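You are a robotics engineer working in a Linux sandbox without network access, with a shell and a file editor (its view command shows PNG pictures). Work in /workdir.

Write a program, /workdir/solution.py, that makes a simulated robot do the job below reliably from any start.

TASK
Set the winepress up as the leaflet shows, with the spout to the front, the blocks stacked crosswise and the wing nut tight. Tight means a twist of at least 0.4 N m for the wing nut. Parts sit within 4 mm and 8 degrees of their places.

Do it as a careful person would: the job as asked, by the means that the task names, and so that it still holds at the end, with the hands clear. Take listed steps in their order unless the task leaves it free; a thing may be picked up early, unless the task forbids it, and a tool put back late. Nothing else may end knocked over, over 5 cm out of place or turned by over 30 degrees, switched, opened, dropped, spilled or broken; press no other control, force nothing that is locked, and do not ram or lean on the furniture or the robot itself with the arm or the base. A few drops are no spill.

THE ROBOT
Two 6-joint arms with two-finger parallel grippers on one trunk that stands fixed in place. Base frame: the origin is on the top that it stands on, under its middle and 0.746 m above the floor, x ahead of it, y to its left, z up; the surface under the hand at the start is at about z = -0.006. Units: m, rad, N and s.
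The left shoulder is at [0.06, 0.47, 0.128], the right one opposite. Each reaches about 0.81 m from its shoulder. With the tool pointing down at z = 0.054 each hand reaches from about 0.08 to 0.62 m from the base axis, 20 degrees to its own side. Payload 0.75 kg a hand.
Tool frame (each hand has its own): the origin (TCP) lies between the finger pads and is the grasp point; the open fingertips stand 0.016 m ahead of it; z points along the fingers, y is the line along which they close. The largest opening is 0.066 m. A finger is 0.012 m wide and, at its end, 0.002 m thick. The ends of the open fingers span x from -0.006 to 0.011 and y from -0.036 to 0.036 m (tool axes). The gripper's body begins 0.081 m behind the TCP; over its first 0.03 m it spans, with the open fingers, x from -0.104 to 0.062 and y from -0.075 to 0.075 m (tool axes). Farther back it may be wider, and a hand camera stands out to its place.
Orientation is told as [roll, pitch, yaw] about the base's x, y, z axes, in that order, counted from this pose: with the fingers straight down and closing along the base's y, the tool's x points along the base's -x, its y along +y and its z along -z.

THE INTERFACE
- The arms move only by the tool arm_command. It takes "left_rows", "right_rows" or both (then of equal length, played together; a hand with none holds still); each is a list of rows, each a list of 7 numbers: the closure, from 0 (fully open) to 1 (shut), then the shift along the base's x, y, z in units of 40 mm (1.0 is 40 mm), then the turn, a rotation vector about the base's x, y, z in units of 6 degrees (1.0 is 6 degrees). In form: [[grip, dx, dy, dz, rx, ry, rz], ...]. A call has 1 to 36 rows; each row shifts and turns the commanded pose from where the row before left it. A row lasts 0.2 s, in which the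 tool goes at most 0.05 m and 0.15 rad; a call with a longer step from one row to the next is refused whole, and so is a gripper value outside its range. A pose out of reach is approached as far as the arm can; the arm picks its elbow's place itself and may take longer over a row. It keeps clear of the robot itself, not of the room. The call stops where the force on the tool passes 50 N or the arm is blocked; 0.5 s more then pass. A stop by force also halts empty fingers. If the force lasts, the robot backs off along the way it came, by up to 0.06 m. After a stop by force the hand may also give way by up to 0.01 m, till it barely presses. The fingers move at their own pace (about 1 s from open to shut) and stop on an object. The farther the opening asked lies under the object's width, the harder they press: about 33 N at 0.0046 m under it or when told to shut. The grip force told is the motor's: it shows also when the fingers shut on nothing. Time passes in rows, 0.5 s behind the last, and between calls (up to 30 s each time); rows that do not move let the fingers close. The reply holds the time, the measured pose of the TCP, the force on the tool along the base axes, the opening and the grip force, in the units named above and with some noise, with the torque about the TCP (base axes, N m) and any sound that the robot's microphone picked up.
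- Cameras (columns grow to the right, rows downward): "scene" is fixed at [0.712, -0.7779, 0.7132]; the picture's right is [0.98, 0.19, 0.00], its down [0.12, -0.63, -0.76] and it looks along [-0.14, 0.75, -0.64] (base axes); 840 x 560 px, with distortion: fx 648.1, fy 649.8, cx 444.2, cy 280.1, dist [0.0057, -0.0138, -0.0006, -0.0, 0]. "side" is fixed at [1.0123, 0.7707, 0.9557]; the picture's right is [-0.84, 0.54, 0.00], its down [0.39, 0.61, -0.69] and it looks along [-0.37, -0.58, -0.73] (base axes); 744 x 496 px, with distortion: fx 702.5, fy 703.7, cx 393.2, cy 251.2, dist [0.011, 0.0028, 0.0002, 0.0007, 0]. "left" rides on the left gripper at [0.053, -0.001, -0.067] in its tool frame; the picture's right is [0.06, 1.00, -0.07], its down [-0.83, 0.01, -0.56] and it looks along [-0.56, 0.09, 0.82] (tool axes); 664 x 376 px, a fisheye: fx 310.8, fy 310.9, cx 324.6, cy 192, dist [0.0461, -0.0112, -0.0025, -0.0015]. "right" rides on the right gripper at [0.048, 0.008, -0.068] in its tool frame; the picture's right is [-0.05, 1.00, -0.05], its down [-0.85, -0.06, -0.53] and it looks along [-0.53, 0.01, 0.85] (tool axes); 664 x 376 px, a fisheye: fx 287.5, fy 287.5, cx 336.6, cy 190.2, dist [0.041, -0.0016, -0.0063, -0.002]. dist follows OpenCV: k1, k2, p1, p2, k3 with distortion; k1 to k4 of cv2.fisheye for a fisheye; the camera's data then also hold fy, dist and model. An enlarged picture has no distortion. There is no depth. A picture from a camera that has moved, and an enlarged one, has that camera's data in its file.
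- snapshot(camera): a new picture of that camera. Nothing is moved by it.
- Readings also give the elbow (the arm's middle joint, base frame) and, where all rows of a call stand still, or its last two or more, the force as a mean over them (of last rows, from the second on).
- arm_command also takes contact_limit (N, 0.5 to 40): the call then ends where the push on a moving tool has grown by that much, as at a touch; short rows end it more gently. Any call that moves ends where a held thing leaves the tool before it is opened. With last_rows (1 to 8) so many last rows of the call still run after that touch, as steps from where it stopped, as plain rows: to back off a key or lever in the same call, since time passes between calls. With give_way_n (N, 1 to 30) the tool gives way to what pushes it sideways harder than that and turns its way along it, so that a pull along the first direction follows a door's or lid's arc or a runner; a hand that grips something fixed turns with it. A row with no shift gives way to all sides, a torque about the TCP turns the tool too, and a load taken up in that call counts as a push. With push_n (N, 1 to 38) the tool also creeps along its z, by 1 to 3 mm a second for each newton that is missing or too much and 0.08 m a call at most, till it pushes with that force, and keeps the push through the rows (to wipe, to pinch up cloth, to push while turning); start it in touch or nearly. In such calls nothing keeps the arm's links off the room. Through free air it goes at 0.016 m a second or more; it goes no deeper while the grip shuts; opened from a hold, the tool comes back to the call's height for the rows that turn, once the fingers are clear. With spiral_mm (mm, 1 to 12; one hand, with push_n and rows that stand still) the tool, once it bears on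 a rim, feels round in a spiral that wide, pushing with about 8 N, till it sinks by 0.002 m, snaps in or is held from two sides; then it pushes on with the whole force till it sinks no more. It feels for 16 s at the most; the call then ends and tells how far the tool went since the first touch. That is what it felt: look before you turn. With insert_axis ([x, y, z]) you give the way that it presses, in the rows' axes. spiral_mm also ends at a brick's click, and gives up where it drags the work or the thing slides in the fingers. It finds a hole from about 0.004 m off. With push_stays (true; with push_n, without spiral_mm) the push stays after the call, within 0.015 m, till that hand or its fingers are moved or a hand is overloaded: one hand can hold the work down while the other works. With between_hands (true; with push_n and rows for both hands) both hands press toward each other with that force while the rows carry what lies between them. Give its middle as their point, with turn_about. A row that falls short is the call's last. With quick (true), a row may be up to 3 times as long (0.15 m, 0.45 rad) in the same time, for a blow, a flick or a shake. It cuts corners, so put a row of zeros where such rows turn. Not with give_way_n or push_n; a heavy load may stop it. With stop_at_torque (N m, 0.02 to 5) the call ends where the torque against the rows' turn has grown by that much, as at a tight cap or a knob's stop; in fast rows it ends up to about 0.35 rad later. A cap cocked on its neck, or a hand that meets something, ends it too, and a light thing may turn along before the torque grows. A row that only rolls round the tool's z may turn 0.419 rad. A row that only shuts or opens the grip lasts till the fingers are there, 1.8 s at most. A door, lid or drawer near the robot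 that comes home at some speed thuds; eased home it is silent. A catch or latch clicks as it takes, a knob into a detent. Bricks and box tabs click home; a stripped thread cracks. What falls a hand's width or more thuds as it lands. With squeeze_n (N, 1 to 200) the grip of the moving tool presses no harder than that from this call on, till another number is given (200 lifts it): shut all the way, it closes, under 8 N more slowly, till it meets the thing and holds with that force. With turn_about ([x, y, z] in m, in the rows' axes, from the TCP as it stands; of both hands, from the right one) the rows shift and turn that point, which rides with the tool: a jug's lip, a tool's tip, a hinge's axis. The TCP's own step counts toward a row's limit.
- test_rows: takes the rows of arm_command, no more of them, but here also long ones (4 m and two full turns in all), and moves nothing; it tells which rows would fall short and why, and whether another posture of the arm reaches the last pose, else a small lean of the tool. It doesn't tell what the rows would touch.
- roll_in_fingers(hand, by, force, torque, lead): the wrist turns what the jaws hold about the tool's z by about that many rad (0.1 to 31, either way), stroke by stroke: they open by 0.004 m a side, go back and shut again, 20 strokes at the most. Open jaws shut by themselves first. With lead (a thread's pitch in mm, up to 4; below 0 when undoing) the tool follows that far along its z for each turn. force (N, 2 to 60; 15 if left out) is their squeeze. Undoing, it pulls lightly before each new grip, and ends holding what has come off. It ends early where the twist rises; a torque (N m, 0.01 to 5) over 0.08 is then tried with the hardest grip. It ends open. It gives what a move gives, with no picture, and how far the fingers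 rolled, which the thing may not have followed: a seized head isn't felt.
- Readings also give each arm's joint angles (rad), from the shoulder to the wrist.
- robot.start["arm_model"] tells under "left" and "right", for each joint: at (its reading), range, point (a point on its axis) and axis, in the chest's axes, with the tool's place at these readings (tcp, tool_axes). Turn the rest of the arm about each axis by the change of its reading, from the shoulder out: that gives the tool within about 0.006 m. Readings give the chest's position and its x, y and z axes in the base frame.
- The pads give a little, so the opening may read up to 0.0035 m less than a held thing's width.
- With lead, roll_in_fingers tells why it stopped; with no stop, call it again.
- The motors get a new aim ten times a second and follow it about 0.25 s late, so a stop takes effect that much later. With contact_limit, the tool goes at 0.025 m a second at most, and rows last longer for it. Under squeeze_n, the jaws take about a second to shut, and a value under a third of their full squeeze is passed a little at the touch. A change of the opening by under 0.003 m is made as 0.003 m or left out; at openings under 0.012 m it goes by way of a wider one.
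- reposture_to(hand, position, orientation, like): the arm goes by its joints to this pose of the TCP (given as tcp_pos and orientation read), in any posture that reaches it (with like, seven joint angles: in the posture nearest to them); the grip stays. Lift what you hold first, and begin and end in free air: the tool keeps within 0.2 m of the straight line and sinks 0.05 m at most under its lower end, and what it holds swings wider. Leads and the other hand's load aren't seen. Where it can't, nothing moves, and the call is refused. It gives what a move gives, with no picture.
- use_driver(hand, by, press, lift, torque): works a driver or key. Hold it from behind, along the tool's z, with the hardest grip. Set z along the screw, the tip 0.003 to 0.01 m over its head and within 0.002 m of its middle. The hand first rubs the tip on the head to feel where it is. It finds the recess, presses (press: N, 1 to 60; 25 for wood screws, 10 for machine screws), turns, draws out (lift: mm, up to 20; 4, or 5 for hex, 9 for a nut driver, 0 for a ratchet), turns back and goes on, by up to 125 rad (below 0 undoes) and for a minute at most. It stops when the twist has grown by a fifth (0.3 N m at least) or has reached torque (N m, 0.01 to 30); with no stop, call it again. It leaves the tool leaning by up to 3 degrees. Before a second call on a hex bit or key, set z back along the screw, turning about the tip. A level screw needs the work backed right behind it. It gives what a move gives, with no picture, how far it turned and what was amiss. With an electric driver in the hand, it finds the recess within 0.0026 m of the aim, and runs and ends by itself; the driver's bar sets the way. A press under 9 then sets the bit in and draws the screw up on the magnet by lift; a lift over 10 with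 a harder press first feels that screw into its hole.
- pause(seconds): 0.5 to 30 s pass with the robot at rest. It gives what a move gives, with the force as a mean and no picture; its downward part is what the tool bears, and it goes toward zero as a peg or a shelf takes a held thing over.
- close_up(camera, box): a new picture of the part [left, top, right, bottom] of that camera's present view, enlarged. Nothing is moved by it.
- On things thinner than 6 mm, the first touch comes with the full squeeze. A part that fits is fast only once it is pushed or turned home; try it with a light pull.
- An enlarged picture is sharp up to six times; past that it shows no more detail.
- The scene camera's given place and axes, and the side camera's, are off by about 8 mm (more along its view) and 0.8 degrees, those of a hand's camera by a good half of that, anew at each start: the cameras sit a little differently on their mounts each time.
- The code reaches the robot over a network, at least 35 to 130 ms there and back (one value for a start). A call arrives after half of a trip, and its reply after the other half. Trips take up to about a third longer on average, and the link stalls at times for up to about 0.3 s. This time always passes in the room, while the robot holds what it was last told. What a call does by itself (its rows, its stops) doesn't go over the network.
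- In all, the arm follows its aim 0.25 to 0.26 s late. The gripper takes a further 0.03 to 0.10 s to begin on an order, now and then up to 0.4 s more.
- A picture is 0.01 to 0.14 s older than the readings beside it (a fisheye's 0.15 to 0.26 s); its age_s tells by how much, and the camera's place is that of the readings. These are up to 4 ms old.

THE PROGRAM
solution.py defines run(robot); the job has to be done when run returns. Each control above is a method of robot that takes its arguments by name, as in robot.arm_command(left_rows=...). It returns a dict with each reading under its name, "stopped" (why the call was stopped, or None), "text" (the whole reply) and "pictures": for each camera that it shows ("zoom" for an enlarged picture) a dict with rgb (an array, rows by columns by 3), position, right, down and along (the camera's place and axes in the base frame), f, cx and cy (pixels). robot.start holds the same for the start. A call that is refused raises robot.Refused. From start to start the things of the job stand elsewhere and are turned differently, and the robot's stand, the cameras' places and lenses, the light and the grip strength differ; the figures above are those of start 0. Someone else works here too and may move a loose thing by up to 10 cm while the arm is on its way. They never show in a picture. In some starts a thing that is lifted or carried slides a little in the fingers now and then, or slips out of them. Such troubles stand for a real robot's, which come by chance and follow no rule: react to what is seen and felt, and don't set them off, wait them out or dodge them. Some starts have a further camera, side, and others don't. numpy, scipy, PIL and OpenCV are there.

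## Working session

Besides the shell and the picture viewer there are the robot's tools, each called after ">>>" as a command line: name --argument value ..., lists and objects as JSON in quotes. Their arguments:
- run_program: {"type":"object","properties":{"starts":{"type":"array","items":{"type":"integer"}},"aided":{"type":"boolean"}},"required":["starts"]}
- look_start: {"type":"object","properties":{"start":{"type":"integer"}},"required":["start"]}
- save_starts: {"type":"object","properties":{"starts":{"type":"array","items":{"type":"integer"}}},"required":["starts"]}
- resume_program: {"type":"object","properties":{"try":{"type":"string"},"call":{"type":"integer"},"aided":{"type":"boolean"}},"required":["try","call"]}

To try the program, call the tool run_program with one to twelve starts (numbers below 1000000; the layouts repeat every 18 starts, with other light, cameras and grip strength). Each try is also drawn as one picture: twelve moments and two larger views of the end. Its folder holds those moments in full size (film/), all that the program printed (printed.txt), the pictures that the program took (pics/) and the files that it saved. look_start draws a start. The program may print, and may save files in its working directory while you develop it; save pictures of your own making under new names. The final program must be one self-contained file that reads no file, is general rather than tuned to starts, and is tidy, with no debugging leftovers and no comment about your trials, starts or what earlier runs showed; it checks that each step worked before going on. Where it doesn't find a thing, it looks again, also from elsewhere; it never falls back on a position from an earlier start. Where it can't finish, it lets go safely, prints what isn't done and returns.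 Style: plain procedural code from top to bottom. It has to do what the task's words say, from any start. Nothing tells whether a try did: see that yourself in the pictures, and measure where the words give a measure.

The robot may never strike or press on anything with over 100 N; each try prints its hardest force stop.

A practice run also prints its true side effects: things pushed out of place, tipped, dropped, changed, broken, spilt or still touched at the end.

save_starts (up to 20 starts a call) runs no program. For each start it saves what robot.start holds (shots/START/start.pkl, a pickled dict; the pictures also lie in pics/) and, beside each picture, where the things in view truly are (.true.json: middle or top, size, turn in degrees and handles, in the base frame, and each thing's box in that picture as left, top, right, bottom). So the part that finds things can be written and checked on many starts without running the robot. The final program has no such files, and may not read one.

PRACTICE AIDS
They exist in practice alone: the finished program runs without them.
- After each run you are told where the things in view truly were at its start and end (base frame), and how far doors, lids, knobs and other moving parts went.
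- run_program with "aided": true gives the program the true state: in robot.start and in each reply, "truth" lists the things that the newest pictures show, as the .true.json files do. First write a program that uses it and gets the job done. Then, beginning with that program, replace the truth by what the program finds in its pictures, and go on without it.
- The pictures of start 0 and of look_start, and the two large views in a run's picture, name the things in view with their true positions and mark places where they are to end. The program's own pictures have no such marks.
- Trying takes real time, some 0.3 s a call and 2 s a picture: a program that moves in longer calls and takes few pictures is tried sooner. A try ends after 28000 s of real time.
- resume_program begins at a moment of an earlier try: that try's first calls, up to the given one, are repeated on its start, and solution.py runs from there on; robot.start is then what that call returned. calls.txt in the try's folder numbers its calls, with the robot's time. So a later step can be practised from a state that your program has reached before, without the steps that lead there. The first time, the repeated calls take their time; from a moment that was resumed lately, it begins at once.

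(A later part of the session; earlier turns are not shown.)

```bash
cd /workdir && cat src/c_vision.py src/g_search.py
```

```text
# ---------------------------------------------------------------- pictures

def eye(camera):
    return f"camera {camera}" if camera in HANDS else camera


def project(lens, points):
    """Pixels of points that are given in the camera's axes."""
    k = lens.get("dist", np.zeros(5))
    if lens.get("model") == "fisheye":
        off_axis = np.hypot(points[..., :1], points[..., 1:2]) + 1e-9
        angle = np.arctan2(off_axis, points[..., 2:])
        square = np.minimum(angle * angle, 2)
        flat = points[..., :2] * (angle * (1 + square * (k[0] + square * (k[1] + square * (k[2] + square * k[3])))) / off_axis)
    else:
        flat = points[..., :2] / np.maximum(points[..., 2:], 1e-3)
        square = np.minimum(flat[..., :1] ** 2 + flat[..., 1:] ** 2, 2)
        flat = flat * (1 + square * (k[0] + square * (k[1] + square * k[4])) + 2 * flat @ [[k[3]], [k[2]]]) + square * [k[3], k[2]]
    return flat * [lens["f"], lens.get("fy", lens["f"])] + [lens["cx"], lens["cy"]]


def in_picture(lens, pixels, margin=3):
    height, width = lens["rgb"].shape[:2]
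    inside = (pixels > margin).all(-1) & (pixels < [width - 1 - margin, height - 1 - margin]).all(-1)
    return inside & (norm(pixels - [lens["cx"], lens["cy"]]) < width * 0.47) if lens.get("model") == "fisheye" else inside


def picture(camera, centre=None, radius=None):
    """A new picture: the whole view, or enlarged around a point. None if the point is out of view."""
    if centre is None:
        return prepared(state["robot"].snapshot(camera=camera)["pictures"][camera], camera)
    lens, point = state["lenses"][camera], apply(inverse(place(eye(camera))), centre)
    middle, size = project(lens, point), np.array(lens["rgb"].shape[1::-1])
    if point[2] < 0.02 or not in_picture(lens, middle):
        return None
    half = np.clip(lens["f"] * radius / norm(point), 40, 160)
    corners = np.r_[np.maximum(middle - half, 0), np.minimum(middle + half, size)]
    return prepared(state["robot"].close_up(camera=camera, box=[int(c) for c in corners])["pictures"]["zoom"], camera)


def prepared(shot, camera):
    """Adds a picture's Lab colours, their slopes, and the edges' directions as vectors of the doubled angle."""
    colours = cv2.cvtColor(shot["rgb"].astype(np.float32) / 255, cv2.COLOR_RGB2Lab)
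    smooth = cv2.GaussianBlur(colours * np.float32([1, 1.5, 1.5]), (0, 0), 0.7)
    across, down = cv2.Sobel(smooth, -1, 1, 0) / 8, cv2.Sobel(smooth, -1, 0, 1) / 8
    tensor = np.dstack([(across ** 2 - down ** 2).sum(2), 2 * (across * down).sum(2), (across ** 2 + down ** 2).sum(2)])
    tensor = cv2.GaussianBlur(tensor, (0, 0), 0.8)
    grain = float(np.clip(3 * np.median(tensor[::4, ::4, 2]), 1.5, 6))
    return dict(shot, camera=camera, reply=state["reply"], across=across, down=down, grain=grain,
                directions=tensor[..., :2] / (cv2.dilate(tensor[..., 2], np.ones((3, 3))) + 2 * grain)[..., None])


def sample(image, pixels):
    return cv2.remap(image, pixels.astype(np.float32), None, cv2.INTER_LINEAR)


def edge_pixels(view, points, along):
    """Pixels of edge samples, and the edges' normals in the picture."""
    pixels = project(view, points)
    return pixels, unit(project(view, points + 1e-4 * along) - pixels)[..., ::-1] * [-1, 1]


def doubled(normals):
    return np.stack([normals[..., 0] ** 2 - normals[..., 1] ** 2, 2 * normals[..., 0] * normals[..., 1]], -1)


def screens(camera):
    """All that can hide something from a camera, in its axes: triangles by thing, and the balls of the arms."""
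    back = inverse(place(eye(camera)))
    names = known(THINGS[1:]) + fingers("left") + fingers("right")
    faces = [apply(back @ place(name), SHAPES[kind(name)]["faces"] * factors(name)) for name in names]
    arms = [body(hand, read_joints(hand), reading(hand, "finger_gap")) for hand in HANDS if hand != camera]
    return faces, apply(back, np.concatenate([arm[0] for arm in arms])), np.concatenate([arm[1] for arm in arms])


def behind_faces(points, faces):
    normals = np.cross(faces[:, 1] - faces[:, 0], faces[:, 2] - faces[:, 0])
    depths = (normals * faces[:, 0]).sum(1)
    faces, normals, depths = faces[depths < 0], normals[depths < 0], depths[depths < 0]
    covered = (points - 0.0012 * unit(points)) @ normals.T < depths
    for corner in range(3):
        covered &= points @ np.cross(faces[:, corner - 1], faces[:, corner]).T < 0
    return covered.any(1)


def hidden(points, screen):
    meshes, centres, radii = screen
    rays = unit(points)
    ahead = np.clip(rays @ centres.T, 0, norm(points)[:, None])
    result = (norm(centres) ** 2 - 2 * ahead * (rays @ centres.T) + ahead ** 2 < radii ** 2).any(1)
    for faces in meshes:
        middle = faces.mean((0, 1))
        near = ~result & (norm(np.cross(rays, middle)) < norm(faces - middle).max())
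        if near.any():
            result[near] = behind_faces(points[near], faces)
    return result


def facing(model, points, viewpoint):
    """Weights of a shape's edge samples: whole on its outline, less on its creases, none where they face away."""
    toward = viewpoint - points
    a, b = (toward * model["face_a"]).sum(1) > 0, (toward * model["face_b"]).sum(1) > 0
    return np.where(a != b, 1.0, 0.6 * (a & model["sharp"]))


def visible_edges(view, names):
    """Samples of the edges that should show, a few pixels apart: points, directions, weights and owners."""
    back, screen, found = inverse(place(eye(view["camera"]))), screens(view["camera"]), []
    for owner, name in enumerate(names):
        model, pose = SHAPES[kind(name)], back @ place(name)
        weights = facing(model, model["points"] * factors(name), inverse(pose)[:3, 3])
        chosen = np.argsort(-weights, kind="stable")[:np.count_nonzero(weights)]
        points = apply(pose, model["points"] * factors(name))
        chosen = chosen[(points[chosen, 2] > 0.015) & in_picture(view, project(view, points[chosen]))]
        cells = (project(view, points[chosen]) // 2.5) @ [1, 4096]
        chosen = np.sort(chosen[np.unique(cells, return_index=True)[1]])
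        chosen = chosen[::len(chosen) // 400 + 1]
        chosen = chosen[~hidden(points[chosen], screen)]
        found.append((points[chosen], model["along"][chosen] @ pose[:3, :3].T, weights[chosen], np.full(len(chosen), owner)))
    return [np.concatenate(column) for column in zip(*found)]


# ---------------------------------------------------------------- fitting the belief to a picture

GOOD_MATCH = 0.33


def linearised(view, names, root):
    """The visible edges, with how they move in the camera's axes along each column of a root of the covariance."""
    points, along, weights, owners = visible_edges(view, names)
    camera, camera_moves = place(eye(view["camera"])), influence(eye(view["camera"]))
    moves = np.zeros((len(points), 3, root.shape[1]))
    for owner in np.unique(owners):
        name, world = names[owner], apply(camera, points[owners == owner])
        pose, motion = place(name), (influence(name) - camera_moves) @ root
        growth = root[entry("size")][SHAPES[kind(name)]["size"]] / factors(name)[:, None]
        shifts = motion[:3] - np.cross(np.eye(3), world[:, None]) @ motion[3:] + (pose[:3, :3] * apply(inverse(pose), world)[:, None]) @ growth
        moves[owners == owner] = camera[:3, :3].T @ shifts
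    slack = np.hypot(0.7, 0.0003 * view["f"] / norm(points))
    return {"points": points, "along": along, "weights": weights, "owners": owners, "moves": moves, "slack": slack}


def slopes(view, edges, points):
    """Pixels, normals, and how far each edge sample goes along its normal for each of the fit's numbers."""
    pixels, normals = edge_pixels(view, points, edges["along"])
    by_axis = ((project(view, points[:, None] + 1e-5 * np.eye(3)) - pixels[:, None]) * normals[:, None]).sum(2) / 1e-5
    return pixels, normals, (by_axis[:, None] @ edges["moves"])[:, 0]


def nearest_edges(view, pixels, normals, spread):
    """For each sample the offset along its normal to the likeliest edge in the picture, and the trust in it."""
    reach = int(min(2 * spread.max(), 14)) + 2
    steps = np.arange(-reach, reach + 1.0)
    line = pixels[:, None] + steps[:, None] * normals[:, None]
    aside = 1.2 * normals[:, None, ::-1] * [1, -1]
    across, down = [(sample(view[key], line - aside) + sample(view[key], line + aside)) / 2 for key in ("across", "down")]
    nx, ny = normals.T[:, :, None, None].astype(np.float32)
    strength, askew = norm(across * nx + down * ny), norm(across * ny - down * nx)[:, 1:-1]
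    before, middle, after = strength[:, :-2], strength[:, 1:-1], strength[:, 2:]
    peak = (middle > before) & (middle >= after)
    offsets = steps[1:-1] + peak * 0.5 * (before - after) / np.minimum(before - 2 * middle + after, -1e-6)
    trust = peak * middle ** 2 / (middle ** 2 + 6 * askew ** 2 + view["grain"]) * np.exp(-0.5 * (offsets / spread[:, None]) ** 2)
    best = np.arange(len(pixels)), (trust * np.minimum(middle + 2, 12) ** 0.5).argmax(1)
    return offsets[best], trust[best]


def unclaimed(pixels, normals, offsets):
    """False where the edge that a sample found lies nearer to another, parallel edge of the model."""
    found = pixels + offsets[:, None] * normals
    near = cKDTree(pixels).query(found, 6)[1]
    parallel = np.abs((normals[near] * normals[:, None]).sum(2)) > 0.9
    nearer = np.abs((normals[near] * (found[:, None] - pixels[near])).sum(2)) < np.abs(offsets)[:, None] - 0.3
    apart = np.abs((normals[near] * (pixels[:, None] - pixels[near])).sum(2)) > 1.2
    return ~(parallel & nearer & apart & (norm(found[:, None] - pixels[near]) < 14)).any(1)


def guesses(view, edges):
    """A few distinct starting points for a fit, from a random search that narrows down on the picture's edges."""
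    _, normals, rows = slopes(view, edges, edges["points"])
    _, sizes, axes = np.linalg.svd(rows * np.sqrt(edges["weights"] / edges["weights"].sum())[:, None], full_matrices=False)
    count, starts = min(np.count_nonzero(sizes > 1.2), 7), [np.zeros(rows.shape[1])]
    if count == 0:
        return starts
    sizes, axes, few = sizes[:count], axes[:count], slice(None, None, len(rows) // 160 + 1)
    moves = (edges["moves"][few] @ axes.T).reshape(-1, count).T
    wanted = (doubled(normals[few]) * edges["weights"][few, None]).ravel() / edges["weights"][few].sum()
    random = np.random.default_rng(0)
    tries = random.normal(size=(int(np.clip(60 * np.prod(np.maximum(sizes / 2, 1)), 300, 5000)), count)) * 1.2 * sizes / (sizes + 2)
    for blur in (4.0, 2.0, 1.0):
        field = cv2.GaussianBlur(view["directions"], (0, 0), blur)
        pixels = project(view, edges["points"][few] + (tries @ moves).reshape(len(tries), -1, 3))
        scores = sample(field, pixels).reshape(len(tries), -1) @ wanted * np.hypot(1, blur) - 0.004 * (tries ** 2).sum(1)
        ranked, best = tries[np.argsort(-scores)], []
        while len(ranked) and len(best) < 12:
            best.append(ranked[0])
            ranked = ranked[norm((ranked - ranked[0]) * sizes) > blur + 1]
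        tries = np.r_[best, np.repeat(best, 60, 0) + random.normal(size=(60 * len(best), count)) * np.minimum(0.5 * blur / sizes, 0.8)]
    return starts + [guess @ axes for guess in best[:3]]


def refined(view, edges, centre, guess, spreads):
    """Robust least squares from a guess. Gives the score, the numbers, the trust by sample and the information."""
    totals = np.bincount(edges["owners"], edges["weights"])
    share = edges["weights"] * 8 / np.maximum(totals, 60)[edges["owners"]] / edges["slack"] ** 2
    for spread in spreads:
        pixels, normals, rows = slopes(view, edges, edges["points"] + edges["moves"] @ (guess - centre))
        offsets, trust = nearest_edges(view, pixels, normals, np.hypot(spread, edges["slack"]))
        trust = trust * unclaimed(pixels, normals, offsets)
        weighted = rows.T * (share * trust)
        information = weighted @ rows + np.eye(len(guess))
        guess = guess + np.linalg.solve(information, weighted @ offsets - guess)
    return trust @ edges["weights"] / edges["weights"].sum() - 0.003 * guess @ guess, guess, trust, information


def agreement(view, name, pose, spread):
    """How much of a thing's visible edges would lie within about so many metres of the picture's, if it had this pose."""
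    believed, state["belief"] = state["belief"], {**state["belief"], name: pose}
    points, along, weights, _ = visible_edges(view, [name])
    state["belief"] = believed
    if len(points) == 0:
        return 0.0
    return nearest_edges(view, *edge_pixels(view, points, along), spread * view["f"] / norm(points))[1] @ weights / (weights.sum() + 4)


def covariance_root(view, names):
    """Columns that span the doubt about how these things lie relative to the camera."""
    rows = [influence(name) - influence(eye(view["camera"])) for name in names]
    rows = np.vstack(rows + [np.eye(len(state["doubt"]))[entry("size")]])
    sizes, axes = np.linalg.eigh(rows @ state["doubt"] @ rows.T)
    return state["doubt"] @ rows.T @ axes[:, sizes > 1e-12] / np.sqrt(sizes[sizes > 1e-12])


def fit(view, names, good=GOOD_MATCH):
    """Fits things to a picture together and learns from those that match. Gives the match of each one that shows."""
    _, _, weights, owners = visible_edges(view, names)
    names = [name for owner, name in enumerate(names) if weights[owners == owner].sum() > 18]
    prior, match = state["belief"], {}
    if not names:
        return match
    root = covariance_root(view, names)
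    edges = linearised(view, names, root)
    starts = guesses(view, edges)
    numbers = max((refined(view, edges, starts[0], start, (4, 3, 2, 1, 0.7)) for start in starts), key=lambda result: result[0])[1]
    while names:
        state["belief"] = corrected(prior, root @ numbers)
        edges = linearised(view, names, root)
        state["belief"] = prior
        if len(edges["points"]) < 12:
            return {**match, **dict.fromkeys(names, 0.0)}
        _, numbers, trust, information = refined(view, edges, numbers, numbers, (1.5, 1, 0.7, 0.7))
        for owner, name in enumerate(names):
            weights = edges["weights"] * (edges["owners"] == owner)
            match[name] = trust @ weights / (weights.sum() + 4)
        if min(match[name] for name in names) >= good:
            state["belief"] = corrected(prior, root @ numbers)
            state["doubt"] = state["doubt"] - root @ (np.eye(len(numbers)) - np.linalg.inv(information)) @ root.T
            break
        names = [name for name in names if match[name] >= good]
    return match


# ---------------------------------------------------------------- finding things

SEARCHED = np.array([[0.15, -0.7], [0.8, 0.7]])
# For each kind: the turn after which it looks alike, the step of the turns to try, and a match that leaves no doubt.
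SEARCHES = {"stand": (120, 12, 0.65), "basket": (180, 12, 0.6), "pan": (360, 12, 0.48), "plate": (1, 1, 0.6),
            "block": (180, 6, 0.7), "nut": (180, 10, 0.58), "moon": (360, 10, 0.62)}
CELL = 0.0025
SURE_MATCH = 0.42


def seen_from_above(view, height):
    """A picture's edge directions as they would lie on a level plane at this height, over the searched area."""
    y, x = np.meshgrid(*[np.arange(*SEARCHED[:, axis], CELL) for axis in (1, 0)], indexing="ij")
    points = apply(inverse(place(eye(view["camera"]))), np.dstack([x, y, np.full(x.shape, height)]))
    pixels = project(view, points)
    inside = (in_picture(view, pixels) & (points[..., 2] > 0.02)).astype(np.uint8)
    smooth = cv2.GaussianBlur(view["rgb"], (0, 0), 0.3 * CELL * view["f"] / np.median(norm(points[::9, ::9])))
    directions = prepared({"rgb": sample(smooth, pixels)}, None)["directions"] * cv2.erode(inside, np.ones((5, 5)))[..., None]
    return cv2.GaussianBlur(directions, (0, 0), 0.7) - 0.7 * cv2.GaussianBlur(directions, (0, 0), 5)


def candidates(view, name):
    """The upright poses at which the top edges of a thing agree best with a picture, with their scores."""
    note(view["reply"])
    model, ground = SHAPES[kind(name)], place("stand")[2, 3] if known(["stand"]) else 0.006
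    on_top = model["sharp"] & (np.abs(model["along"][:, 2]) < 0.7) & (np.maximum(model["face_a"][:, 2], model["face_b"][:, 2]) > 0.7)
    points, along = model["points"][on_top] * factors(name), model["along"][on_top]
    layers, reach = np.round(points[:, 2] / 0.008), int(norm(points[:, :2]).max() / CELL) + 2
    fields = {layer: cv2.split(seen_from_above(view, ground + points[layers == layer, 2].mean())) for layer in np.unique(layers)}
    turns, scores = about(Z, np.arange(0, *SEARCHES[kind(name)][:2]) * DEG), []
    for turned in turns:
        cells = np.round(apply(turned, points)[:, 1::-1] / CELL).astype(int) + reach
        wanted, score = doubled(unit(np.cross(apply(turned, along), Z))) / len(points), 0
        for layer, channels in fields.items():
            template = np.zeros((2 * reach + 1, 2 * reach + 1, 2), np.float32)
            np.add.at(template, tuple(cells[layers == layer].T), wanted[layers == layer])
            score += sum(cv2.filter2D(field, -1, part, borderType=cv2.BORDER_CONSTANT) for field, part in zip(channels, cv2.split(template)))
        scores.append(score)
    best = np.max(scores, 0)
    peaks = np.nonzero((best == cv2.dilate(best, np.ones((5, 5)))) & (best > 0.08))
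    poses = frame(np.c_[SEARCHED[0] + CELL * np.c_[peaks[::-1]], np.full(len(peaks[0]), ground)]) @ turns[np.argmax(scores, 0)[peaks]]
    probes = apply(inverse(place(eye(view["camera"]))) @ poses, skin(name)[:12])
    possible = (hidden(probes.reshape(-1, 3), screens(view["camera"])).reshape(-1, 12).mean(1) < 0.45) & ~overlaps(name, poses)
    return [(score, pose, view) for score, pose in zip(best[peaks][possible], poses[possible])]


def overlaps(name, poses, things=THINGS[2:]):
    """For each pose, whether a thing would cover the same ground there as another one of these."""
    taken = np.vstack([-X] + [apply(place(thing), skin(thing)) for thing in known(things) if thing != name and not carrier(thing)])
    return np.isfinite(cKDTree(taken[:, :2]).query(apply(poses, skin(name)[:100])[..., :2], distance_upper_bound=0.0015)[0]).mean(-1) > 0.15


def enter(name, pose):
    """Starts a thing's entry at a pose that was found in pictures which have been fitted to the stand."""
    assume(name, pose, np.array([0.009, 0.009, 0, 0, 0, 0.05]) * (name == "stand"))
    tied = np.eye(len(state["doubt"]))
    tied[entry(name)] = np.linalg.solve(influence(name)[:, entry(name)], influence("stand"))
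    state["doubt"] = tied @ state["doubt"] @ tied.T


def suppose(name, pose, views):
    """Starts a thing at a pose and fits it to these pictures in their order. Gives how well it matches on average."""
    enter(name, pose)
    swing = 0.007 / norm(skin(name)[:, :2]).max()
    tilt, matches = swing if name in PARTS else 0.002, []
    loosen([name], np.array([0.008, 0.008, 0.006, tilt, tilt, swing]), middle_of(name))
    for view in views:
        note(view["reply"])
        matches += fit(view, [name]).values()
        if np.mean(matches or [0]) < GOOD_MATCH:
            return 0.0
    return np.mean(matches)


def trial(name, pose, views):
    """How well a thing would match if it started at this pose, and where it would come to lie. Nothing is learned."""
    before = saved()
    result = suppose(name, pose, views), place(name)
    state.update(before)
    return result


def best_turned(name, pose, views):
    """Of all turns of a round thing about its axis, the one at which its legs, handles or spout agree best."""
    period, stride, _ = SEARCHES[name]
    poses, totals = pose @ about(Z, wrapped(np.arange(0, period, stride / 2), period) * DEG), np.zeros(1)
    for view in views:
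        note(view["reply"])
        scores = np.array([agreement(view, name, turned, 0.002) for turned in poses])
        totals = totals + scores * np.median(scores)
    return poses[totals.argmax()]


def discover(what, views, sure):
    """Finds those missing things of a kind that match at least this well in these pictures."""
    if what != "stand" and not known(["stand"]):
        return
    missing, tried = [name for name in THINGS if kind(name) == what and not known([name])], []
    ranked = sorted((found for view in views for name in missing[:1] for found in candidates(view, name)), key=lambda found: -found[0])
    for score, pose, view in ranked[:8 + 6 * len(missing)]:
        if not any(match > SEARCHES[what][2] and norm(difference(pose, fitted)[:2]) < 0.008 for match, fitted, _ in tried):
            in_order = sorted(views, key=lambda further: further is not view)
            match, fitted = trial(missing[0], pose, in_order)
            if match:
                match, fitted = trial(missing[0], best_turned(what, fitted, views) if what in ("stand", "basket", "pan") else fitted, in_order)
            tried.append((match, fitted, in_order))
    for match, fitted, in_order in sorted(tried, key=lambda found: -found[0]):
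        if missing and match > sure and not overlaps(what, fitted):
            name = missing.pop(0)
            state["matches"][name] = suppose(name, fitted, in_order)


def find_board(views):
    """Looks for two pairs of parallel edges around the stand, in the sum of all pictures as seen from above."""
    centre, total, best = place("stand")[:3, 3], 0, (-np.inf,)
    for view in views:
        note(view["reply"])
        total = total + seen_from_above(view, centre[2])
    along, across = np.arange(-0.6, 0.6, CELL), np.arange(-0.3, 0.3, CELL)

    def edge_pair(offsets, strength, size):
        fits = (offsets[:, None] < -0.05) & (offsets > 0.05) & (np.abs((offsets - offsets[:, None]) / size - 1) < 0.05)
        low, high = np.unravel_index(np.where(fits, strength[:, None] + strength, -np.inf).argmax(), fits.shape)
        return strength[low] + strength[high], offsets[low], offsets[high]

    for angle in np.arange(0, np.pi, 0.5 * DEG):
        pose = frame(centre) @ about(Z, angle)
        points = apply(pose, np.dstack([*np.meshgrid(along, across), np.zeros((len(across), len(along)))]))
        crosswise = sample(total, (points[..., :2] - SEARCHED[0]) / CELL) @ doubled(pose[:2, 0])
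        sides, near, far = edge_pair(across, -crosswise[:, np.abs(along) < 0.38].mean(1), BOARD_SIZE[1])
        ends, first, last = edge_pair(along, crosswise[(across > near) & (across < far)].mean(0), BOARD_SIZE[0])
        if sides + ends > best[0]:
            best = sides + ends, pose @ frame([(first + last) / 2, (near + far) / 2, 0]), [last - first, far - near] / BOARD_SIZE
    if best[0] > 1.2:
        enter("board", best[1])
        state["belief"]["size"] = np.r_[scale(), best[2], 1, 1, 1]


def find_leaflet(views):
    """Tries the outline of the leaflet's front at all places between the robot and the stand."""
    model, (x, _, z) = SHAPES["leaflet"], place("stand")[:3, 3]
    front = np.flatnonzero(np.minimum(model["face_a"][:, 1], model["face_b"][:, 1]) < -0.8)[::15]
    spots = frame([(a, b, z - 0.0115) for a in np.arange(0.05, x - 0.15, 0.008) for b in np.arange(-0.35, 0.35, 0.008)])
    poses = spots @ about(Z, np.arange(60, 121, 2) * DEG)[:, None]
    scores = np.zeros(poses.shape[:2])
    for view in views:
        note(view["reply"])
        field = cv2.GaussianBlur(view["directions"], (0, 0), 2.5) - cv2.GaussianBlur(view["directions"], (0, 0), 9)
        for score, seen in zip(scores, inverse(place(eye(view["camera"]))) @ poses):
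            pixels, normals = edge_pixels(view, apply(seen, model["points"][front]), model["along"][front] @ seen[0, :3, :3].T)
            score += ((sample(field, pixels) * doubled(normals)).sum(2) * in_picture(view, pixels)).sum(1)
    ranked, tried = poses.reshape(-1, 4, 4)[np.argsort(-scores.ravel())], []
    for _ in range(12):
        tried.append(trial("leaflet", ranked[0], views))
        ranked = ranked[norm(apply(ranked, skin("leaflet")[:5]) - apply(ranked[0], skin("leaflet")[:5])).max(1) > 0.025]
    match, fitted = max(tried, key=lambda found: found[0])
    if match > SURE_MATCH:
        enter("leaflet", fitted)


def paleness(view):
    """For each gap between the stand's legs, how much paler the rim is in its middle than beside it; nan if that doesn't show."""
    back, offsets, result = inverse(place(eye(view["camera"]))) @ place("stand"), np.arange(-44, 44, 0.5), []
    for middle in (270, 30, 150):
        angles = (middle + offsets) * DEG
        rim = apply(back, swept(np.array([0.0595, 0.029]) * scale(), angles))
        square_on = (-unit(rim) * (swept((1, 0), angles) @ back[:3, :3].T)).sum(1)
        shows = (square_on > 0.25) & in_picture(view, project(view, rim)) & ~hidden(rim, screens(view["camera"]))
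        red, green, _ = sample(view["rgb"].astype(np.float32), project(view, rim[None]))[0].T
        within, beside = [(green / (red + 1))[shows & part] for part in (np.abs(offsets) < 12, np.abs(offsets) > 24)]
        result.append(np.median(within) / np.median(beside) if len(within) > 28 and len(beside) > 15 else np.nan)
    return result
```

```bash
cd /workdir && cat dev/ed.py dev/hooks.py dev/judge.py build.py lg; wc -l dev/*.py | tail -40; cp -r src tmp/src_bak5
```

```text
import re,glob
def _find(pred):
    hits=[p for p in sorted(glob.glob('/workdir/src/*.py')) if pred(open(p).read())]
    assert len(hits)==1,hits
    return hits[0],open(hits[0]).read()
def sub(a,b):
    try: p,s=_find(lambda s:a in s)
    except AssertionError as e: raise SystemExit(f'NOT UNIQUE {e}: {a}')
    assert s.count(a)==1,a
    open(p,'w').write(s.replace(a,b))
def redef(name,new):
    pat=re.compile(r'^def %s\(.*?\n\n\n|^def %s\(.*\Z'%(name,name),re.S|re.M)
    p,s=_find(lambda s:pat.search(s)); open(p,'w').write(pat.sub(lambda m:new.strip('\n')+'\n\n\n' if new else '',s,1))
import pickle,time,traceback,os
LOGF=open('log.txt','w'); COUNT=[0]; CALLS=[0]; TRUTH=[None]; T0=time.time()
np.set_printoptions(precision=1,suppress=True,linewidth=220)
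def log(*a): print(f"c{CALLS[0]} t{state['reply']['time']:.0f}",*a,file=LOGF,flush=True)
def mm(d): return np.r_[d[:3]*1e3,d[3:]/DEG]
def dump(name,**more):
    s={k:v for k,v in state.items() if k not in('robot','lenses','reply','views')}; s['reply']={k:v for k,v in state['reply'].items() if k not in('pictures','truth')}
    pickle.dump(dict(state=s,truth=TRUTH[0],**more),open(name+'.pkl','wb'))
ROWS=open('rows.pkl','wb')
class Spy:
    def __init__(s,r): s.r=r; s.start=r.start; s.Refused=r.Refused; TRUTH[0]=r.start.get('truth')
    def __getattr__(s,n):
        def call(**kw):
            r=getattr(s.r,n)(**kw); CALLS[0]+=1
            if n in('snapshot','close_up'): TRUTH[0]=r.get('truth')
            for k in r:
                if 'sound' in k or 'heard' in k: log('SOUND',r[k])
            if n=='arm_command': pickle.dump((CALLS[0],kw,{k:v for k,v in r.items() if k not in('pictures','truth','text')},{h:held(h) for h in HANDS}),ROWS); ROWS.flush()
            if r['stopped']: log('STOPPED',r['stopped'])
            return r
        return call
def wrap(name,after=None,before=None):
    f=globals()[name]
    def g(*a,**k):
        if before: before(*a,**k)
        r=f(*a,**k)
        if after: after(r,*a,**k)
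        return r
    globals()[name]=g
def _pic(v,*a,**k):
    if v: n=f"p{CALLS[0]:04d}"; cv2.imwrite(n+'.png',v['rgb'][...,::-1]); dump(n,view={k:x for k,x in v.items() if k not in('rgb','reply','across','down','directions')})
wrap('picture',_pic)
def versus(name):
    if not TRUTH[0] or not any(t['name']=='winepress stand' for t in TRUTH[0]): return ''
    T=true_poses(TRUTH[0],S0[0])[0]; c=[k for k in T if kind(k)==kind(name)]
    if not c: return ''
    rel=inverse(place('stand'))@place(name); back=inverse(T['stand'][0]); mid=np.array([v[1] for v in TRUE.values() if v[0]==kind(name)][0])*S0[0]/1e3
    k=min(c,key=lambda k:norm(apply(back@T[k][0],mid)-apply(rel,mid))); t=back@T[k][0]
    return f"| {name} true {apply(t,mid)*1e3-t[:3,:3]@mid*1e3} y{heading(t)/DEG:.0f} t{T[k][1]} err {(apply(rel,mid)-apply(t,mid))*1e3} y{wrapped(heading(rel)-heading(t),np.pi)/DEG:.0f} t{np.arccos(min(rel[2,2],1))/DEG:.0f}"
FOCUS=['stand']; S0=[1]
wrap('learn',lambda m,v,*a:log('  look',v['camera'],' '.join(f"{k.replace('finger','f').replace(' ','')[:6]}:{x*100:.0f}" for k,x in m.items()),versus(FOCUS[0]) if len(known(['stand',FOCUS[0]]))==2 else ''))
wrap('glide',lambda r,h,p,*a:log('  glide',h,mm(difference(tool(h),p))))
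wrap('travel',lambda r,h,p:log('  travel',h,mm(difference(tool(h),p))))
wrap('open_to',lambda r,h,o:o==0 and log('  shut',h,reading(h,'finger_gap')))
def _pick(n,h,g): FOCUS[0]=n; log('PICK',n,h,'at',place(n)[:3,3]*1e3,'grip',apply(g,PAD)*1e3,'tilt %.0f'%(np.arccos(-g[2,2])/DEG),'wall %.0f'%(time.time()-T0))
wrap('pick',before=_pick)
wrap('jumped',lambda r,n,*a:r and log('JUMP',n,mm(difference(r[n],state['belief'][n]))))
wrap('best_turned',lambda r,n,p,v:n in state['belief'] and log('TURN',n,mm(difference(r,p))[5].round()))
wrap('best_plan',lambda r,n,*a:log('PLAN %.1f'%r[0],r[1],n,'goal' if r[4] is not None else r[3] is not None and r[3][:3,3]*1e3))
wrap('weigh',lambda r,h:log(' mass %.3f'%state['mass'][kind(held(h))]))
for _n in ('hold_out','put_on','put_down','let_go','line_up'): wrap(_n,before=lambda *a,_n=_n:log(' '+_n))
wrap('sinks',lambda r,h,g,z:log(' sinks',r,'%.1f'%(z*1e3)))
wrap('sits_well',lambda r,n,g:log('SITS',r,n,mm(difference(place(n),on_stand(g))),versus(n)))
wrap('fill',before=lambda s:(log('STEP',s),dump('step_'+s,call=CALLS[0])))
_run=run
def run(robot):
    pickle.dump({k:v for k,v in robot.start.items()},open('start.pkl','wb'))
    if robot.start.get('truth') and any(t['name']=='winepress stand' for t in robot.start['truth']): S0[0]=true_poses(robot.start['truth'])[1]
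    try: _run(Spy(robot))
    except Exception as e: log('FAILED',traceback.format_exc()); print('FAILED',repr(e))
    log('END wall %.0f'%(time.time()-T0)); dump('end',call=CALLS[0])
def tyaw(n): return [(t['centre'][2],t['yaw'],t['tilt']) for t in TRUTH[0] or [] if t['name']==n]
for _n in ('tighten',): wrap(_n,before=lambda *a,_n=_n:(log('STEP',_n),dump('step_'+_n,call=CALLS[0])))
DRV=open('drives.pkl','wb')
def _drv(r,h,path): pickle.dump(dict(c=CALLS[0],h=h,path=np.array(path),q=read_joints(h),aim=state['aim'][h],tau=motor_torques(h),held=held(h),w=weight(h),by=[f.name for f in traceback.extract_stack()]),DRV); DRV.flush()
wrap('drive',_drv)
def stack_truth():
    if not TRUTH[0] or not any(t['name']=='winepress stand' for t in TRUTH[0]): return ''
    T=true_poses(TRUTH[0],S0[0])[0]; S=inverse(T['stand'][0])
    return ' '.join(f"{k[:2]}({(S@p)[0,3]*1e3:.0f},{(S@p)[1,3]*1e3:.0f} y{heading(S@p)/DEG:.0f})" for k,(p,t) in sorted(T.items(),key=lambda a:(round((S@a[1][0])[2,3],2),(S@a[1][0])[:2,3].sum())) if k not in('stand','board') and norm((S@p)[:2,3])<.06)

def print(*a,file=None,flush=False,_p=print):
    _p(*a,file=file,flush=flush)
    if file is None: log('PRINT',*a)
SEEN=[]
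def _things(r,*a):
    if not SEEN or not known(['stand']): return log('SURVEY',known(),'wall %.0f'%(time.time()-T0))
    u=[]
    for t in SEEN[::-1]:
        if sum(t['name']==w['name'] for w in u)<{'press block':4,'half moon board':2}.get(t['name'],1) and not any(norm(np.subtract(t['centre'],w['centre']))<.004 for w in u): u.append(t)
    T,s=true_poses(u); S0[0]=s; o=[]; st=place('stand')[:3,3]-T['stand'][0][:3,3]
    for k in known():
        mid=skin(k).mean(0); ms=[m for m in T if kind(m)==kind(k)]
        if ms:
            m=min(ms,key=lambda m:norm(middle_of(k)-apply(T[m][0],mid))); d=(middle_of(k)-apply(T[m][0],mid)-st)*1e3
            y=wrapped(heading(place(k))-heading(T[m][0]),({'board':180,'leaflet':360}.get(k) or SEARCHES[kind(k)][0])*DEG)/DEG
            if norm(d)>6 or abs(y)>4: o.append(f'{k} {d.round()} y{y:.0f}')
    log('SURVEY missing',[k for k in THINGS if not known([k])],'s %.3f/%.3f'%(scale(),s),(st*1e3).round(),'front %.0f'%(wrapped(heading(place('stand'))-heading(T['stand'][0]))/DEG),*o,'wall %.0f'%(time.time()-T0))
wrap('picture',lambda v,*a:SEEN.extend(TRUTH[0] or []))
for _n in ('survey','find_front','slide_between_arms'): wrap(_n,_things)
wrap('recover',before=lambda:(log('RECOVER'),dump('recover%d'%CALLS[0],call=CALLS[0])))
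_loosen=loosen
def _st(): return [(t['centre'][:2],t['yaw'],t['tilt']) for t in TRUTH[0] or [] if t['name']=='winepress stand']
NT=[0]
def _nt(t): a=t[NT[0] if NT[0]<len(t) else 0:]; NT[0]=len(t); return a
wrap('wind',lambda r,h,s:log('WIND',h,' '.join('%.0f'%(x*100) for x in r),int(s),'gap %.1f'%((difference(place('nut'),place('plate'))[2]-.023*scale())*1e3),'yaw %.0f'%(heading(place('nut'))/DEG),tyaw('wing nut'),_st(),stack_truth()))
wrap('slide_stand',lambda r,c,h,g,w:log('SLID %.1f'%c,h,mm(difference(w[-1],w[0])).round(),'miss',mm(difference(place('stand'),w[-1])).round(),_st()))
# judge.py RUNPREFIX: true errors of the parts at the end (aided runs)
import sys,glob,pickle,re
exec(open('/workdir/dev/sol.py').read()); exec(open('/workdir/dev/tools.py').read())
def judge(things,s=None):
    T,s=true_poses(things,s); S=inverse(T['stand'][0]); o=[]; state['belief']={'size':[s]}; ok=True
    for step in SEAT:
        what='block' if step in('lower','upper') else step; mid=np.array([v[1] for v in TRUE.values() if v[0]==what][0])*s/1e3
        for slot in places(step):
            c=[(norm((apply(S@p,mid)-apply(g,mid))*[1,1,what!='nut'])*1e3,abs(wrapped(heading(S@p)-heading(g)))/DEG*(what not in('nut','plate')),t) for k,(p,t) in T.items() if kind(k)==what for g in slot]
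            d,a,t=min(c,key=lambda c:c[0]+c[1]) if c else (-1,0,0); bad=d>4 or a>8 or t>8; ok&=not bad
            o.append(f"{step[:2]} {d:.1f}"+(f'/{a:.0f}' if a>1.5 else '')+(f't{t}' if t else '')+'!'*int(bad))
    return ('OK  ' if ok else 'BAD ')+' '.join(o)+(' gap %.1f'%((T['nut'][0][2,3]-T['plate'][0][2,3]-.023*s)*1e3) if 'nut' in T and 'plate' in T else '')
if __name__=='__main__':
  for d in sorted(glob.glob(f'/workdir/runs/{sys.argv[1]}*')):
    best=[]
    for f in sorted(glob.glob(d+'/p*.pkl'))[-3:]:
        t=pickle.load(open(f,'rb'))['truth'] or []
        best+=[x for x in t if not any(x['name']==y['name'] and norm(np.subtract(x['centre'],y['centre']))<.004 for y in best)]
    print(d[14:],judge(best),open(d+'/log.txt').read().split()[-1]+'s')
import sys,glob
code=''.join(open(f).read() for f in sorted(glob.glob('/workdir/src/*.py')))
open('/workdir/dev/sol.py','w').write(code)
if len(sys.argv)>1:
    open('/workdir/solution.py','w').write(code+''.join('\n'+(open(a).read() if a.endswith('.py') else a+'\n') for a in sys.argv[1:] if a!='final'))
#!/bin/bash
# lg RUN FROM TO [grep]
awk -v a=$2 -v b=$3 '/^c[0-9]/{n=substr($1,2)+0} n>=a&&n<=b' /workdir/runs/$1/log.txt | sed -E 's/ t[0-9]+ +/ /; s/f[-+](left|righ):[0-9]+ ?//g; s/ +/ /g; s/\[ /[/g; s/\. /.0 /g; s/block/b/g; s/moon/m/g' | grep -E "${4:-.}" | cut -c1-${W:-200}
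   120 dev/base.py
    63 dev/calib.py
    18 dev/cheat.py
    18 dev/det.py
    13 dev/e1.py
    22 dev/e10.py
    15 dev/e11.py
    49 dev/e2.py
    47 dev/e3.py
    29 dev/e4.py
    28 dev/e5.py
    17 dev/e6.py
     9 dev/e7.py
    29 dev/e8.py
    17 dev/e9.py
    13 dev/ed.py
    54 dev/fake.py
    82 dev/geo.py
    97 dev/hooks.py
    19 dev/judge.py
    58 dev/kin.py
     9 dev/kin2.py
    24 dev/kin3.py
    24 dev/kin4.py
    25 dev/off.py
    34 dev/plansim.py
    16 dev/resume.py
    12 dev/show.py
  2032 dev/sol.py
    41 dev/srv.py
    14 dev/tight.py
    21 dev/tools.py
     9 dev/top.py
    17 dev/trace.py
   109 dev/vis0.py
     6 dev/way.py
  3210 total
```

```bash
cd /workdir && cat dev/fake.py dev/off.py; cat tmp/t26.py; python3 dev/judge.py 030
```

```text
# fake.py N...: runs the whole program with perfect arms and sight (planning and control flow only)
exec(open('dev/off.py').read())
class Refused(Exception): pass
def setq(h,q):
    p=links(h,q)[2]; r={k:v for k,v in state['reply'].items() if k not in HANDS}
    state['reply']=dict(r,**{f'{h}_tcp_pos':p[:3,3],f'{h}_orientation':Rotation.from_matrix((p@FINGERS_DOWN)[:3,:3]).as_euler('xyz'),f'{h}_joint angles':np.insert(q*JOINT_SIGNS[h],2,0)})
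def drive(h,path): assert np.isfinite(np.array(path)).all(),'nan path'; setq(h,np.array(path[-1])); N[0]+=1
def send(h,steps):
    state['reply']=dict(state['reply'],**{f'{h}_finger_gap':max((1-state['closure'][h])*.066,WIDTHS[kind(G[0])][0]*scale()-.001 if G[0] else 0)})
_grasp=grasp; G=[None]; N=[0]; OUT=[]
def grasp(n,h,g):
    G[0]=n; OUT.append(f"{'>' if carrier(n) else n[:2]}{h[0].upper()}{np.degrees(np.arccos(min(1,-g[2,2]))):.0f}")
    q=joints_for(h,np.array([place(n)@g,backed_off(place(n)@g)])); 
    for k in known(THINGS[1:]):
        if k!=n:
            c,r=body(h,q,opening_for(n)); d=(cKDTree(apply(place(k),skin(k))).query(c)[0]-r).min()
            if d<.006 and n not in stack(): OUT.append(f'<{k[:2]}{"*"*(k in stack())}{d*1e3:.0f}>')
    try: _grasp(n,h,g)
    finally: G[0]=None
_put_down=put_down
def put_down(*a): OUT.append('~'); _put_down(*a)
_best=best_plan
def best_plan(*a):
    r=_best(*a)
    if r[0]>4: OUT.append('(%.1f)'%r[0])
    return r
def picture(c,*a): return dict(camera=c,reply=state['reply'])
def learn(v,*a):
    m=dict.fromkeys(known(THINGS[2:]),.7); state['matches'].update(m); return m
def fit(*a): pass
def jumped(*a): return {}
def best_turned(n,p,v):
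    if n!='nut' or n in stack(): return p
    OUT.append('point'); h=min(HANDS,key=lambda h:norm(p[:3,3]-SHOULDER[h])); return p@about(Z,bearing(h,p[:3,3])-heading(p))
def prepared(*a): pass
def weigh(h): pass
def paleness(v): return [2,1,1]
def find_things(*a):
    state['belief']['size'][0]=s
    for k in THINGS[2:]:
        if not known([k]): assume(k,T[k][0],[.001]*6)
def find_board(v): assume('board',T['board'][0],[.001]*6)
def find_leaflet(v): assume('leaflet',T['leaflet'][0],[.001]*6)
TW=[0]
def motor_torques(h): return np.r_[0,0,0,0,0,.08+max(0,-(difference(place('nut'),place('plate'))[2]-.023*scale())/PITCH/DEG*.012)]
def fake(n):
    global T,s
    st,T,s=start_of(n); t=time.time(); OUT.clear(); N[0]=TW[0]=0
    run(types.SimpleNamespace(start=st,Refused=Refused)); _print(n,*OUT,N[0],'moves %.0fs'%(time.time()-t),flush=True)
_print=print
def print(a): OUT.append('OK' if 'is set up' in a else '['+a+']')
exec(open(os.environ['PATCH']).read() if 'PATCH' in os.environ else '')
if __name__=='__main__':
    for n in sys.argv[1:]: fake(int(n))
import os,sys,json,pickle,glob,time,types
os.system('python3 /workdir/build.py')
exec(compile(open('/workdir/dev/sol.py').read(),'/workdir/dev/sol.py','exec')); exec(compile(open('/workdir/dev/tools.py').read(),'/workdir/dev/tools.py','exec'))
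np.set_printoptions(precision=2,suppress=True,linewidth=220)
def start_of(n):
    st=pickle.load(open(f'/workdir/shots/{n}/start.pkl','rb')); T=[]
    for f in glob.glob(f'/workdir/shots/{n}/pics/*.true.json'):
        for t in json.load(open(f))['things']:
            if not any(t['centre']==u['centre'] for u in T): T.append(t)
    begin(types.SimpleNamespace(start=st)); return (st,*true_poses(T))
def fmt(m): return ' '.join(f"{k.replace(' ','')}:{v:.2f}" for k,v in m.items())
def restore(run,name):
    d=glob.glob(f'/workdir/runs/{run}')[0]; name=f'p{name:04d}' if isinstance(name,int) else name
    st=pickle.load(open(d+'/start.pkl','rb')); begin(types.SimpleNamespace(start=st)); D=pickle.load(open(f'{d}/{name}.pkl','rb')); state.update(D['state']); state['truth']=D['truth']
    if 'view' in D: return prepared(dict(D['view'],rgb=cv2.imread(f'{d}/{name}.png')[...,::-1].copy()),D['view']['camera'])
def drives(run):
    f=open(f'/workdir/runs/{run}/drives.pkl','rb'); L=[]
    while True:
        try: L.append(pickle.load(f))
        except EOFError: return L
def rows(run):
    f=open(f'/workdir/runs/{run}/rows.pkl','rb'); L=[]
    while True:
        try: L.append(pickle.load(f))
        except EOFError: return L
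exec(open('/workdir/dev/off.py').read())
run,p,h=sys.argv[1],int(sys.argv[2]),sys.argv[3]; np.set_printoptions(precision=1)
restore(run,p); R={c:(kw,r) for c,kw,r,_ in rows(run)}
for c in map(int,sys.argv[4:]):
    state['reply']=R[c][1]; q=read_joints(h); C,r=body(h,q,reading(h,'finger_gap')); o=[]
    for k in known(THINGS[1:]):
        P=apply(place(k),skin(k)); d,i=cKDTree(P).query(C); j=(d-r).argmin()
        if (d-r).min()<.025: o.append(f"{k} {(d-r).min()*1e3:.0f} at tool {apply(inverse(tool(h)),P[i[j]])*1e3}")
    print(c,reading(h,'ft_force'),reading(h,'torque'),*o)
030_start54 OK  pa 0.8 ba 2.5 mo 1.8 mo 1.5 lo 1.8 lo 1.2 up 2.1 up 0.5 pl 0.5 nu 0.6 gap 0.6 3586s
030_start55 OK  pa 0.3 ba 0.4 mo 0.8 mo 1.0 lo 1.0 lo 2.9 up 0.7 up 0.6 pl 0.7 nu 0.9 gap 10.2 2577s
030_start56 BAD pa 2.4 ba 3.3 mo 2.5 mo 2.0 lo 3.0 lo 3.5 up 4.2! up 1.3 pl 1.7 nu 0.3 gap -0.1 4404s
030_start57 BAD pa 1.7 ba 2.2/5 mo 2.2 mo 2.5 lo 4.1! lo 3.2 up 3.2 up 5.0! pl 1.8 nu 0.1 gap 0.6 4432s
030_start58 OK  pa 1.0 ba 1.8 mo 2.4 mo 1.9 lo 2.3 lo 2.6 up 2.5 up 1.7 pl 1.8 nu 0.5 gap 0.2 4156s
030_start59 OK  pa 0.8 ba 1.8 mo 1.9/3 mo 1.0/3 lo 1.3 lo 1.7 up 1.8 up 0.7 pl 1.5 nu 0.8 gap 0.4 4207s
```

```bash
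cd /workdir && ls runs/030_start54 | grep -v '^p0' ; for s in 54 55 56 57 58 59; do W=220 ./lg 030_start$s 0 120 'SLID|SURVEY'; done; cat dev/tools.py
```

```text
calls.txt
drives.pkl
end.pkl
film
film.png
log.txt
pics
printed.txt
rows.pkl
solution.py
start.pkl
step_basket.pkl
step_lower.pkl
step_moon.pkl
step_nut.pkl
step_pan.pkl
step_plate.pkl
step_tighten.pkl
step_upper.pkl
c18 SURVEY missing [] s 0.932/0.928 [1.0 -3.0 -1.] front 0 wall 266
c38 SLID 0.3 right [-90.0 40.0 0.0 0.0 0.0 0.] miss [10.0 -10.0 0.0 0.0 -0.0 -5.] [([0.46, 0.021], 1.0, 0)] 
c38 SURVEY missing [] s 0.931/0.928 [0.0 -2.0 -1.] front -0 wall 368
c46 SURVEY missing [] s 0.931/0.928 [-0.0 -3.0 -1.] front -1 wall 390
c18 SURVEY missing [] s 0.944/0.942 [2.0 0.0 -1.] front -0 wall 257
c35 SLID 0.3 left [-10.0 10.0 0.0 0.0 0.0 0.] miss [3.0 -1.0 -0.0 -0.0 0.0 0.] [([0.452, 0.012], 95.0, 0)] 
c35 SURVEY missing [] s 0.944/0.942 [2.0 1.0 -1.] front 0 wall 315
c41 SURVEY missing [] s 0.944/0.942 [2.0 2.0 -1.] front 0 wall 334
c18 SURVEY missing [] s 0.948/0.951 [1.0 -1.0 -3.] front 0 wall 269
c33 SLID 0.3 left [-20.0 -40.0 0.0 0.0 0.0 0.] miss [19.0 24.0 0.0 0.0 -0.0 -1.] [([0.451, 0.065], 109.0, 0)] 
c33 SURVEY missing [] s 0.949/0.951 [1.0 -1.0 -2.] front -0 wall 335
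c39 SURVEY missing [] s 0.949/0.951 [1.0 -1.0 -2.] front -0 wall 349
c18 SURVEY missing [] s 0.995/0.998 [-3.0 1.0 6.] front 0 wall 287
c38 SLID 0.3 left [-40.0 50.0 0.0 0.0 0.0 0.] miss [5.0 -3.0 -2.0 -0.0 -0.0 6.] [([0.417, 0.024], 3.0, 0)] 
c38 SURVEY missing [] s 0.998/0.998 [-1.0 0.0 3.] front 0 wall 365
c46 SURVEY missing [] s 0.998/0.998 [-1.0 0.0 3.] front 0 wall 386
c18 SURVEY missing [] s 0.971/0.974 [-4.0 2.0 2.] front 0 wall 252
c36 SLID 0.3 left [-70.0 50.0 0.0 0.0 0.0 0.] miss [5.0 -2.0 -1.0 0.0 -0.0 -8.] [([0.447, 0.042], 80.0, 0)] 
c36 SURVEY missing [] s 0.973/0.974 [-4.0 2.0 2.] front 0 wall 335
c46 SURVEY missing [] s 0.973/0.974 [-4.0 2.0 2.] front 0 wall 355
c18 SURVEY missing [] s 0.968/0.970 [0.0 -1.0 -1.] front -1 wall 285
c18 SURVEY missing [] s 0.968/0.970 [0.0 -1.0 -1.] front -1 wall 295
c21 SURVEY missing [] s 0.967/0.970 [-0.0 -1.0 -1.] front -1 wall 311
TRUE={'winepress stand':('stand',[0,19.1,107.25]),'juice pan':('pan',[0,-13,14]),'pulp basket':('basket',[0,0,37.5]),'half moon board':('moon',[24.5,0,15]),'press block':('block',[0,0,10]),'pressure plate':('plate',[0,0,11.5]),'wing nut':('nut',[0,0,17]),'winepress work board':('board',[0,0,-5.75]),'winepress leaflet':('leaflet',[0,0,132.5])}
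def true_poses(things,s=None):
    out={}; cnt={}
    if s is None: s=[t for t in things if t['name']=='winepress stand'][0]['size'][2]/.2145
    for t in things:
        if t['name'] in TRUE:
            k,mid=TRUE[t['name']]; cnt[k]=cnt.get(k,0)+1; n=f'{k} {cnt[k]}' if k in('moon','block') else k
            out[n]=(frame(t['centre'])@about(Z,t['yaw']*DEG)@frame(-np.array(mid)/1e3*(1 if k in('board','leaflet') else s)),t['tilt'])
    return out,s
def overlay(view,names=None,k=1):
    im=cv2.resize(view['rgb'][...,::-1].copy(),None,fx=k,fy=k,interpolation=cv2.INTER_CUBIC)
    P,_,w,o=visible_edges(view,names or known()+fingers('left')+fingers('right'))
    for p,a in zip((project(view,P)+.5)*k-.5,w): cv2.circle(im,(int(p[0]*16),int(p[1]*16)),10,(0,255,0) if a==1 else (255,200,0),-1,cv2.LINE_AA,4)
    return im
def sheet(ims,cols,path='/workdir/tmp/a.png',w=520):
    ims=[cv2.resize(i,(w,int(i.shape[0]*w/i.shape[1])),interpolation=cv2.INTER_AREA) for i in ims]; rows=[]
    for i in range(0,len(ims),cols):
        h=max(a.shape[0] for a in ims[i:i+cols]); r=np.zeros((h,w*cols,3),np.uint8)
        for j,a in enumerate(ims[i:i+cols]): r[:a.shape[0],j*w:j*w+w]=a
        rows.append(r)
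    cv2.imwrite(path,np.vstack(rows))
```

```bash
cd /workdir && export OMP_NUM_THREADS=1 OPENBLAS_NUM_THREADS=1; W=200 ./lg 030_start56 19 34 'glide|shut|travel'; cat > tmp/t27.py <<'E'
exec(open('/workdir/dev/off.py').read())
for run in ('030_start56','030_start54','030_start58'):
  for c,kw,r,_ in rows(run):
    if 22<c<36:
        h='left' if 'left_rows' in kw else 'right'
        print(run[-2:],c,h,len(kw[h+'_rows']),np.array(r[h+'_tcp_pos'])*1e3,r[h+'_ft_force'],r[h+'_torque'],r[h+'_finger_gap'])
E
python3 tmp/t27.py
```

```text
c19 travel left [-2.6 2.4 -8.0 0.2 1.2 -0.1]
c22 glide left [0.6 1.7 -2.0 0.0 0.1 -0.3]
c23 glide left [-0.2 0.4 -0.3 -0.1 -0.1 0.2]
c24 shut left 0.0106
c25 glide left [17.6 18.4 -3.7 0.9 -0.5 2.2]
c30 glide left [1.2 -2.4 4.0 -0.7 -0.4 0.0 ]
56 23 left 5 [464.4  90.2  53.8] [3.4, -0.7, 4.7] [0.1, 0.19, -0.28] 0.0279
56 24 left 3 [464.4  89.8  52.8] [-3.9, 2.4, 4.5] [-0.08, 0.06, 0.06] 0.0106
56 25 left 12 [462.   68.   49.3] [-0.9, 15.5, 3.0] [0.26, 0.13, -0.28] 0.0103
56 28 left 4 [461.9  68.   49.4] [-13.4, 10.6, 2.1] [0.21, -0.36, 0.2] 0.0103
56 29 left 3 [458.6  64.1  50.6] [-14.7, 8.9, 1.3] [0.12, -0.38, 0.18] 0.0284
56 30 left 9 [465.5  96.6 107.2] [15.9, -9.1, -4.8] [-0.09, -0.2, 0.32] 0.0284
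56 34 left 3 [464.4  97.9 105.9] [10.8, -5.7, -5.3] [-0.14, -0.23, 0.31] 0.066
56 35 left 18 [314.2 221.3 301.6] [8.9, -7.1, 7.2] [0.22, 0.32, -0.08] 0.066
54 23 right 4 [526.2 -32.6  77.6] [12.1, 18.3, -5.1] [-0.21, -0.03, -0.15] 0.0281
54 24 right 5 [532.9 -34.7  51.4] [-12.0, -13.9, 2.7] [-0.23, 0.14, -0.34] 0.0281
54 25 right 4 [534.4 -33.   55.1] [-11.1, -15.6, 2.1] [-0.05, 0.01, -0.02] 0.0281
54 26 right 3 [534.6 -32.7  55.6] [-12.5, -15.8, 3.0] [-0.03, -0.01, 0.03] 0.0103
54 27 right 13 [502.3 -23.4  54.9] [16.3, 13.6, -8.9] [0.24, -0.01, 0.24] 0.0103
54 30 right 17 [452.9  -2.8  53.8] [15.4, 16.2, -6.8] [-0.14, -0.05, -0.27] 0.0103
54 33 right 4 [452.9  -2.8  53.8] [10.1, 16.1, -5.8] [-0.3, -0.15, -0.32] 0.0103
54 34 right 3 [449.2   0.3  55. ] [8.2, 16.3, -6.1] [-0.3, -0.13, -0.31] 0.0281
54 35 right 9 [411.9  -2.2 106.5] [2.3, 2.9, -6.6] [0.2, -0.05, 0.32] 0.0281
58 23 left 5 [525.3  -4.4  61.9] [-9.9, 14.2, 4.2] [0.23, 0.14, 0.38] 0.0291
58 24 left 3 [525.8  -4.9  62. ] [-11.5, 15.9, 3.5] [-0.08, 0.09, -0.12] 0.0109
58 25 left 12 [492.1  18.6  62.2] [12.0, -17.6, -9.2] [0.37, -0.11, 0.1] 0.0105
58 28 left 13 [456.7  45.4  61.9] [14.2, -16.1, -7.5] [-0.04, 0.04, -0.35] 0.0109
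58 31 left 4 [456.1  45.7  62. ] [9.1, -9.8, -5.5] [-0.11, 0.15, -0.38] 0.0109
58 32 left 3 [454.9  45.3  62.1] [7.5, -9.9, -5.1] [-0.26, 0.19, -0.31] 0.0288
58 33 left 9 [420.   52.2 114.2] [9.2, -12.2, -5.3] [-0.22, -0.01, -0.37] 0.0288
```

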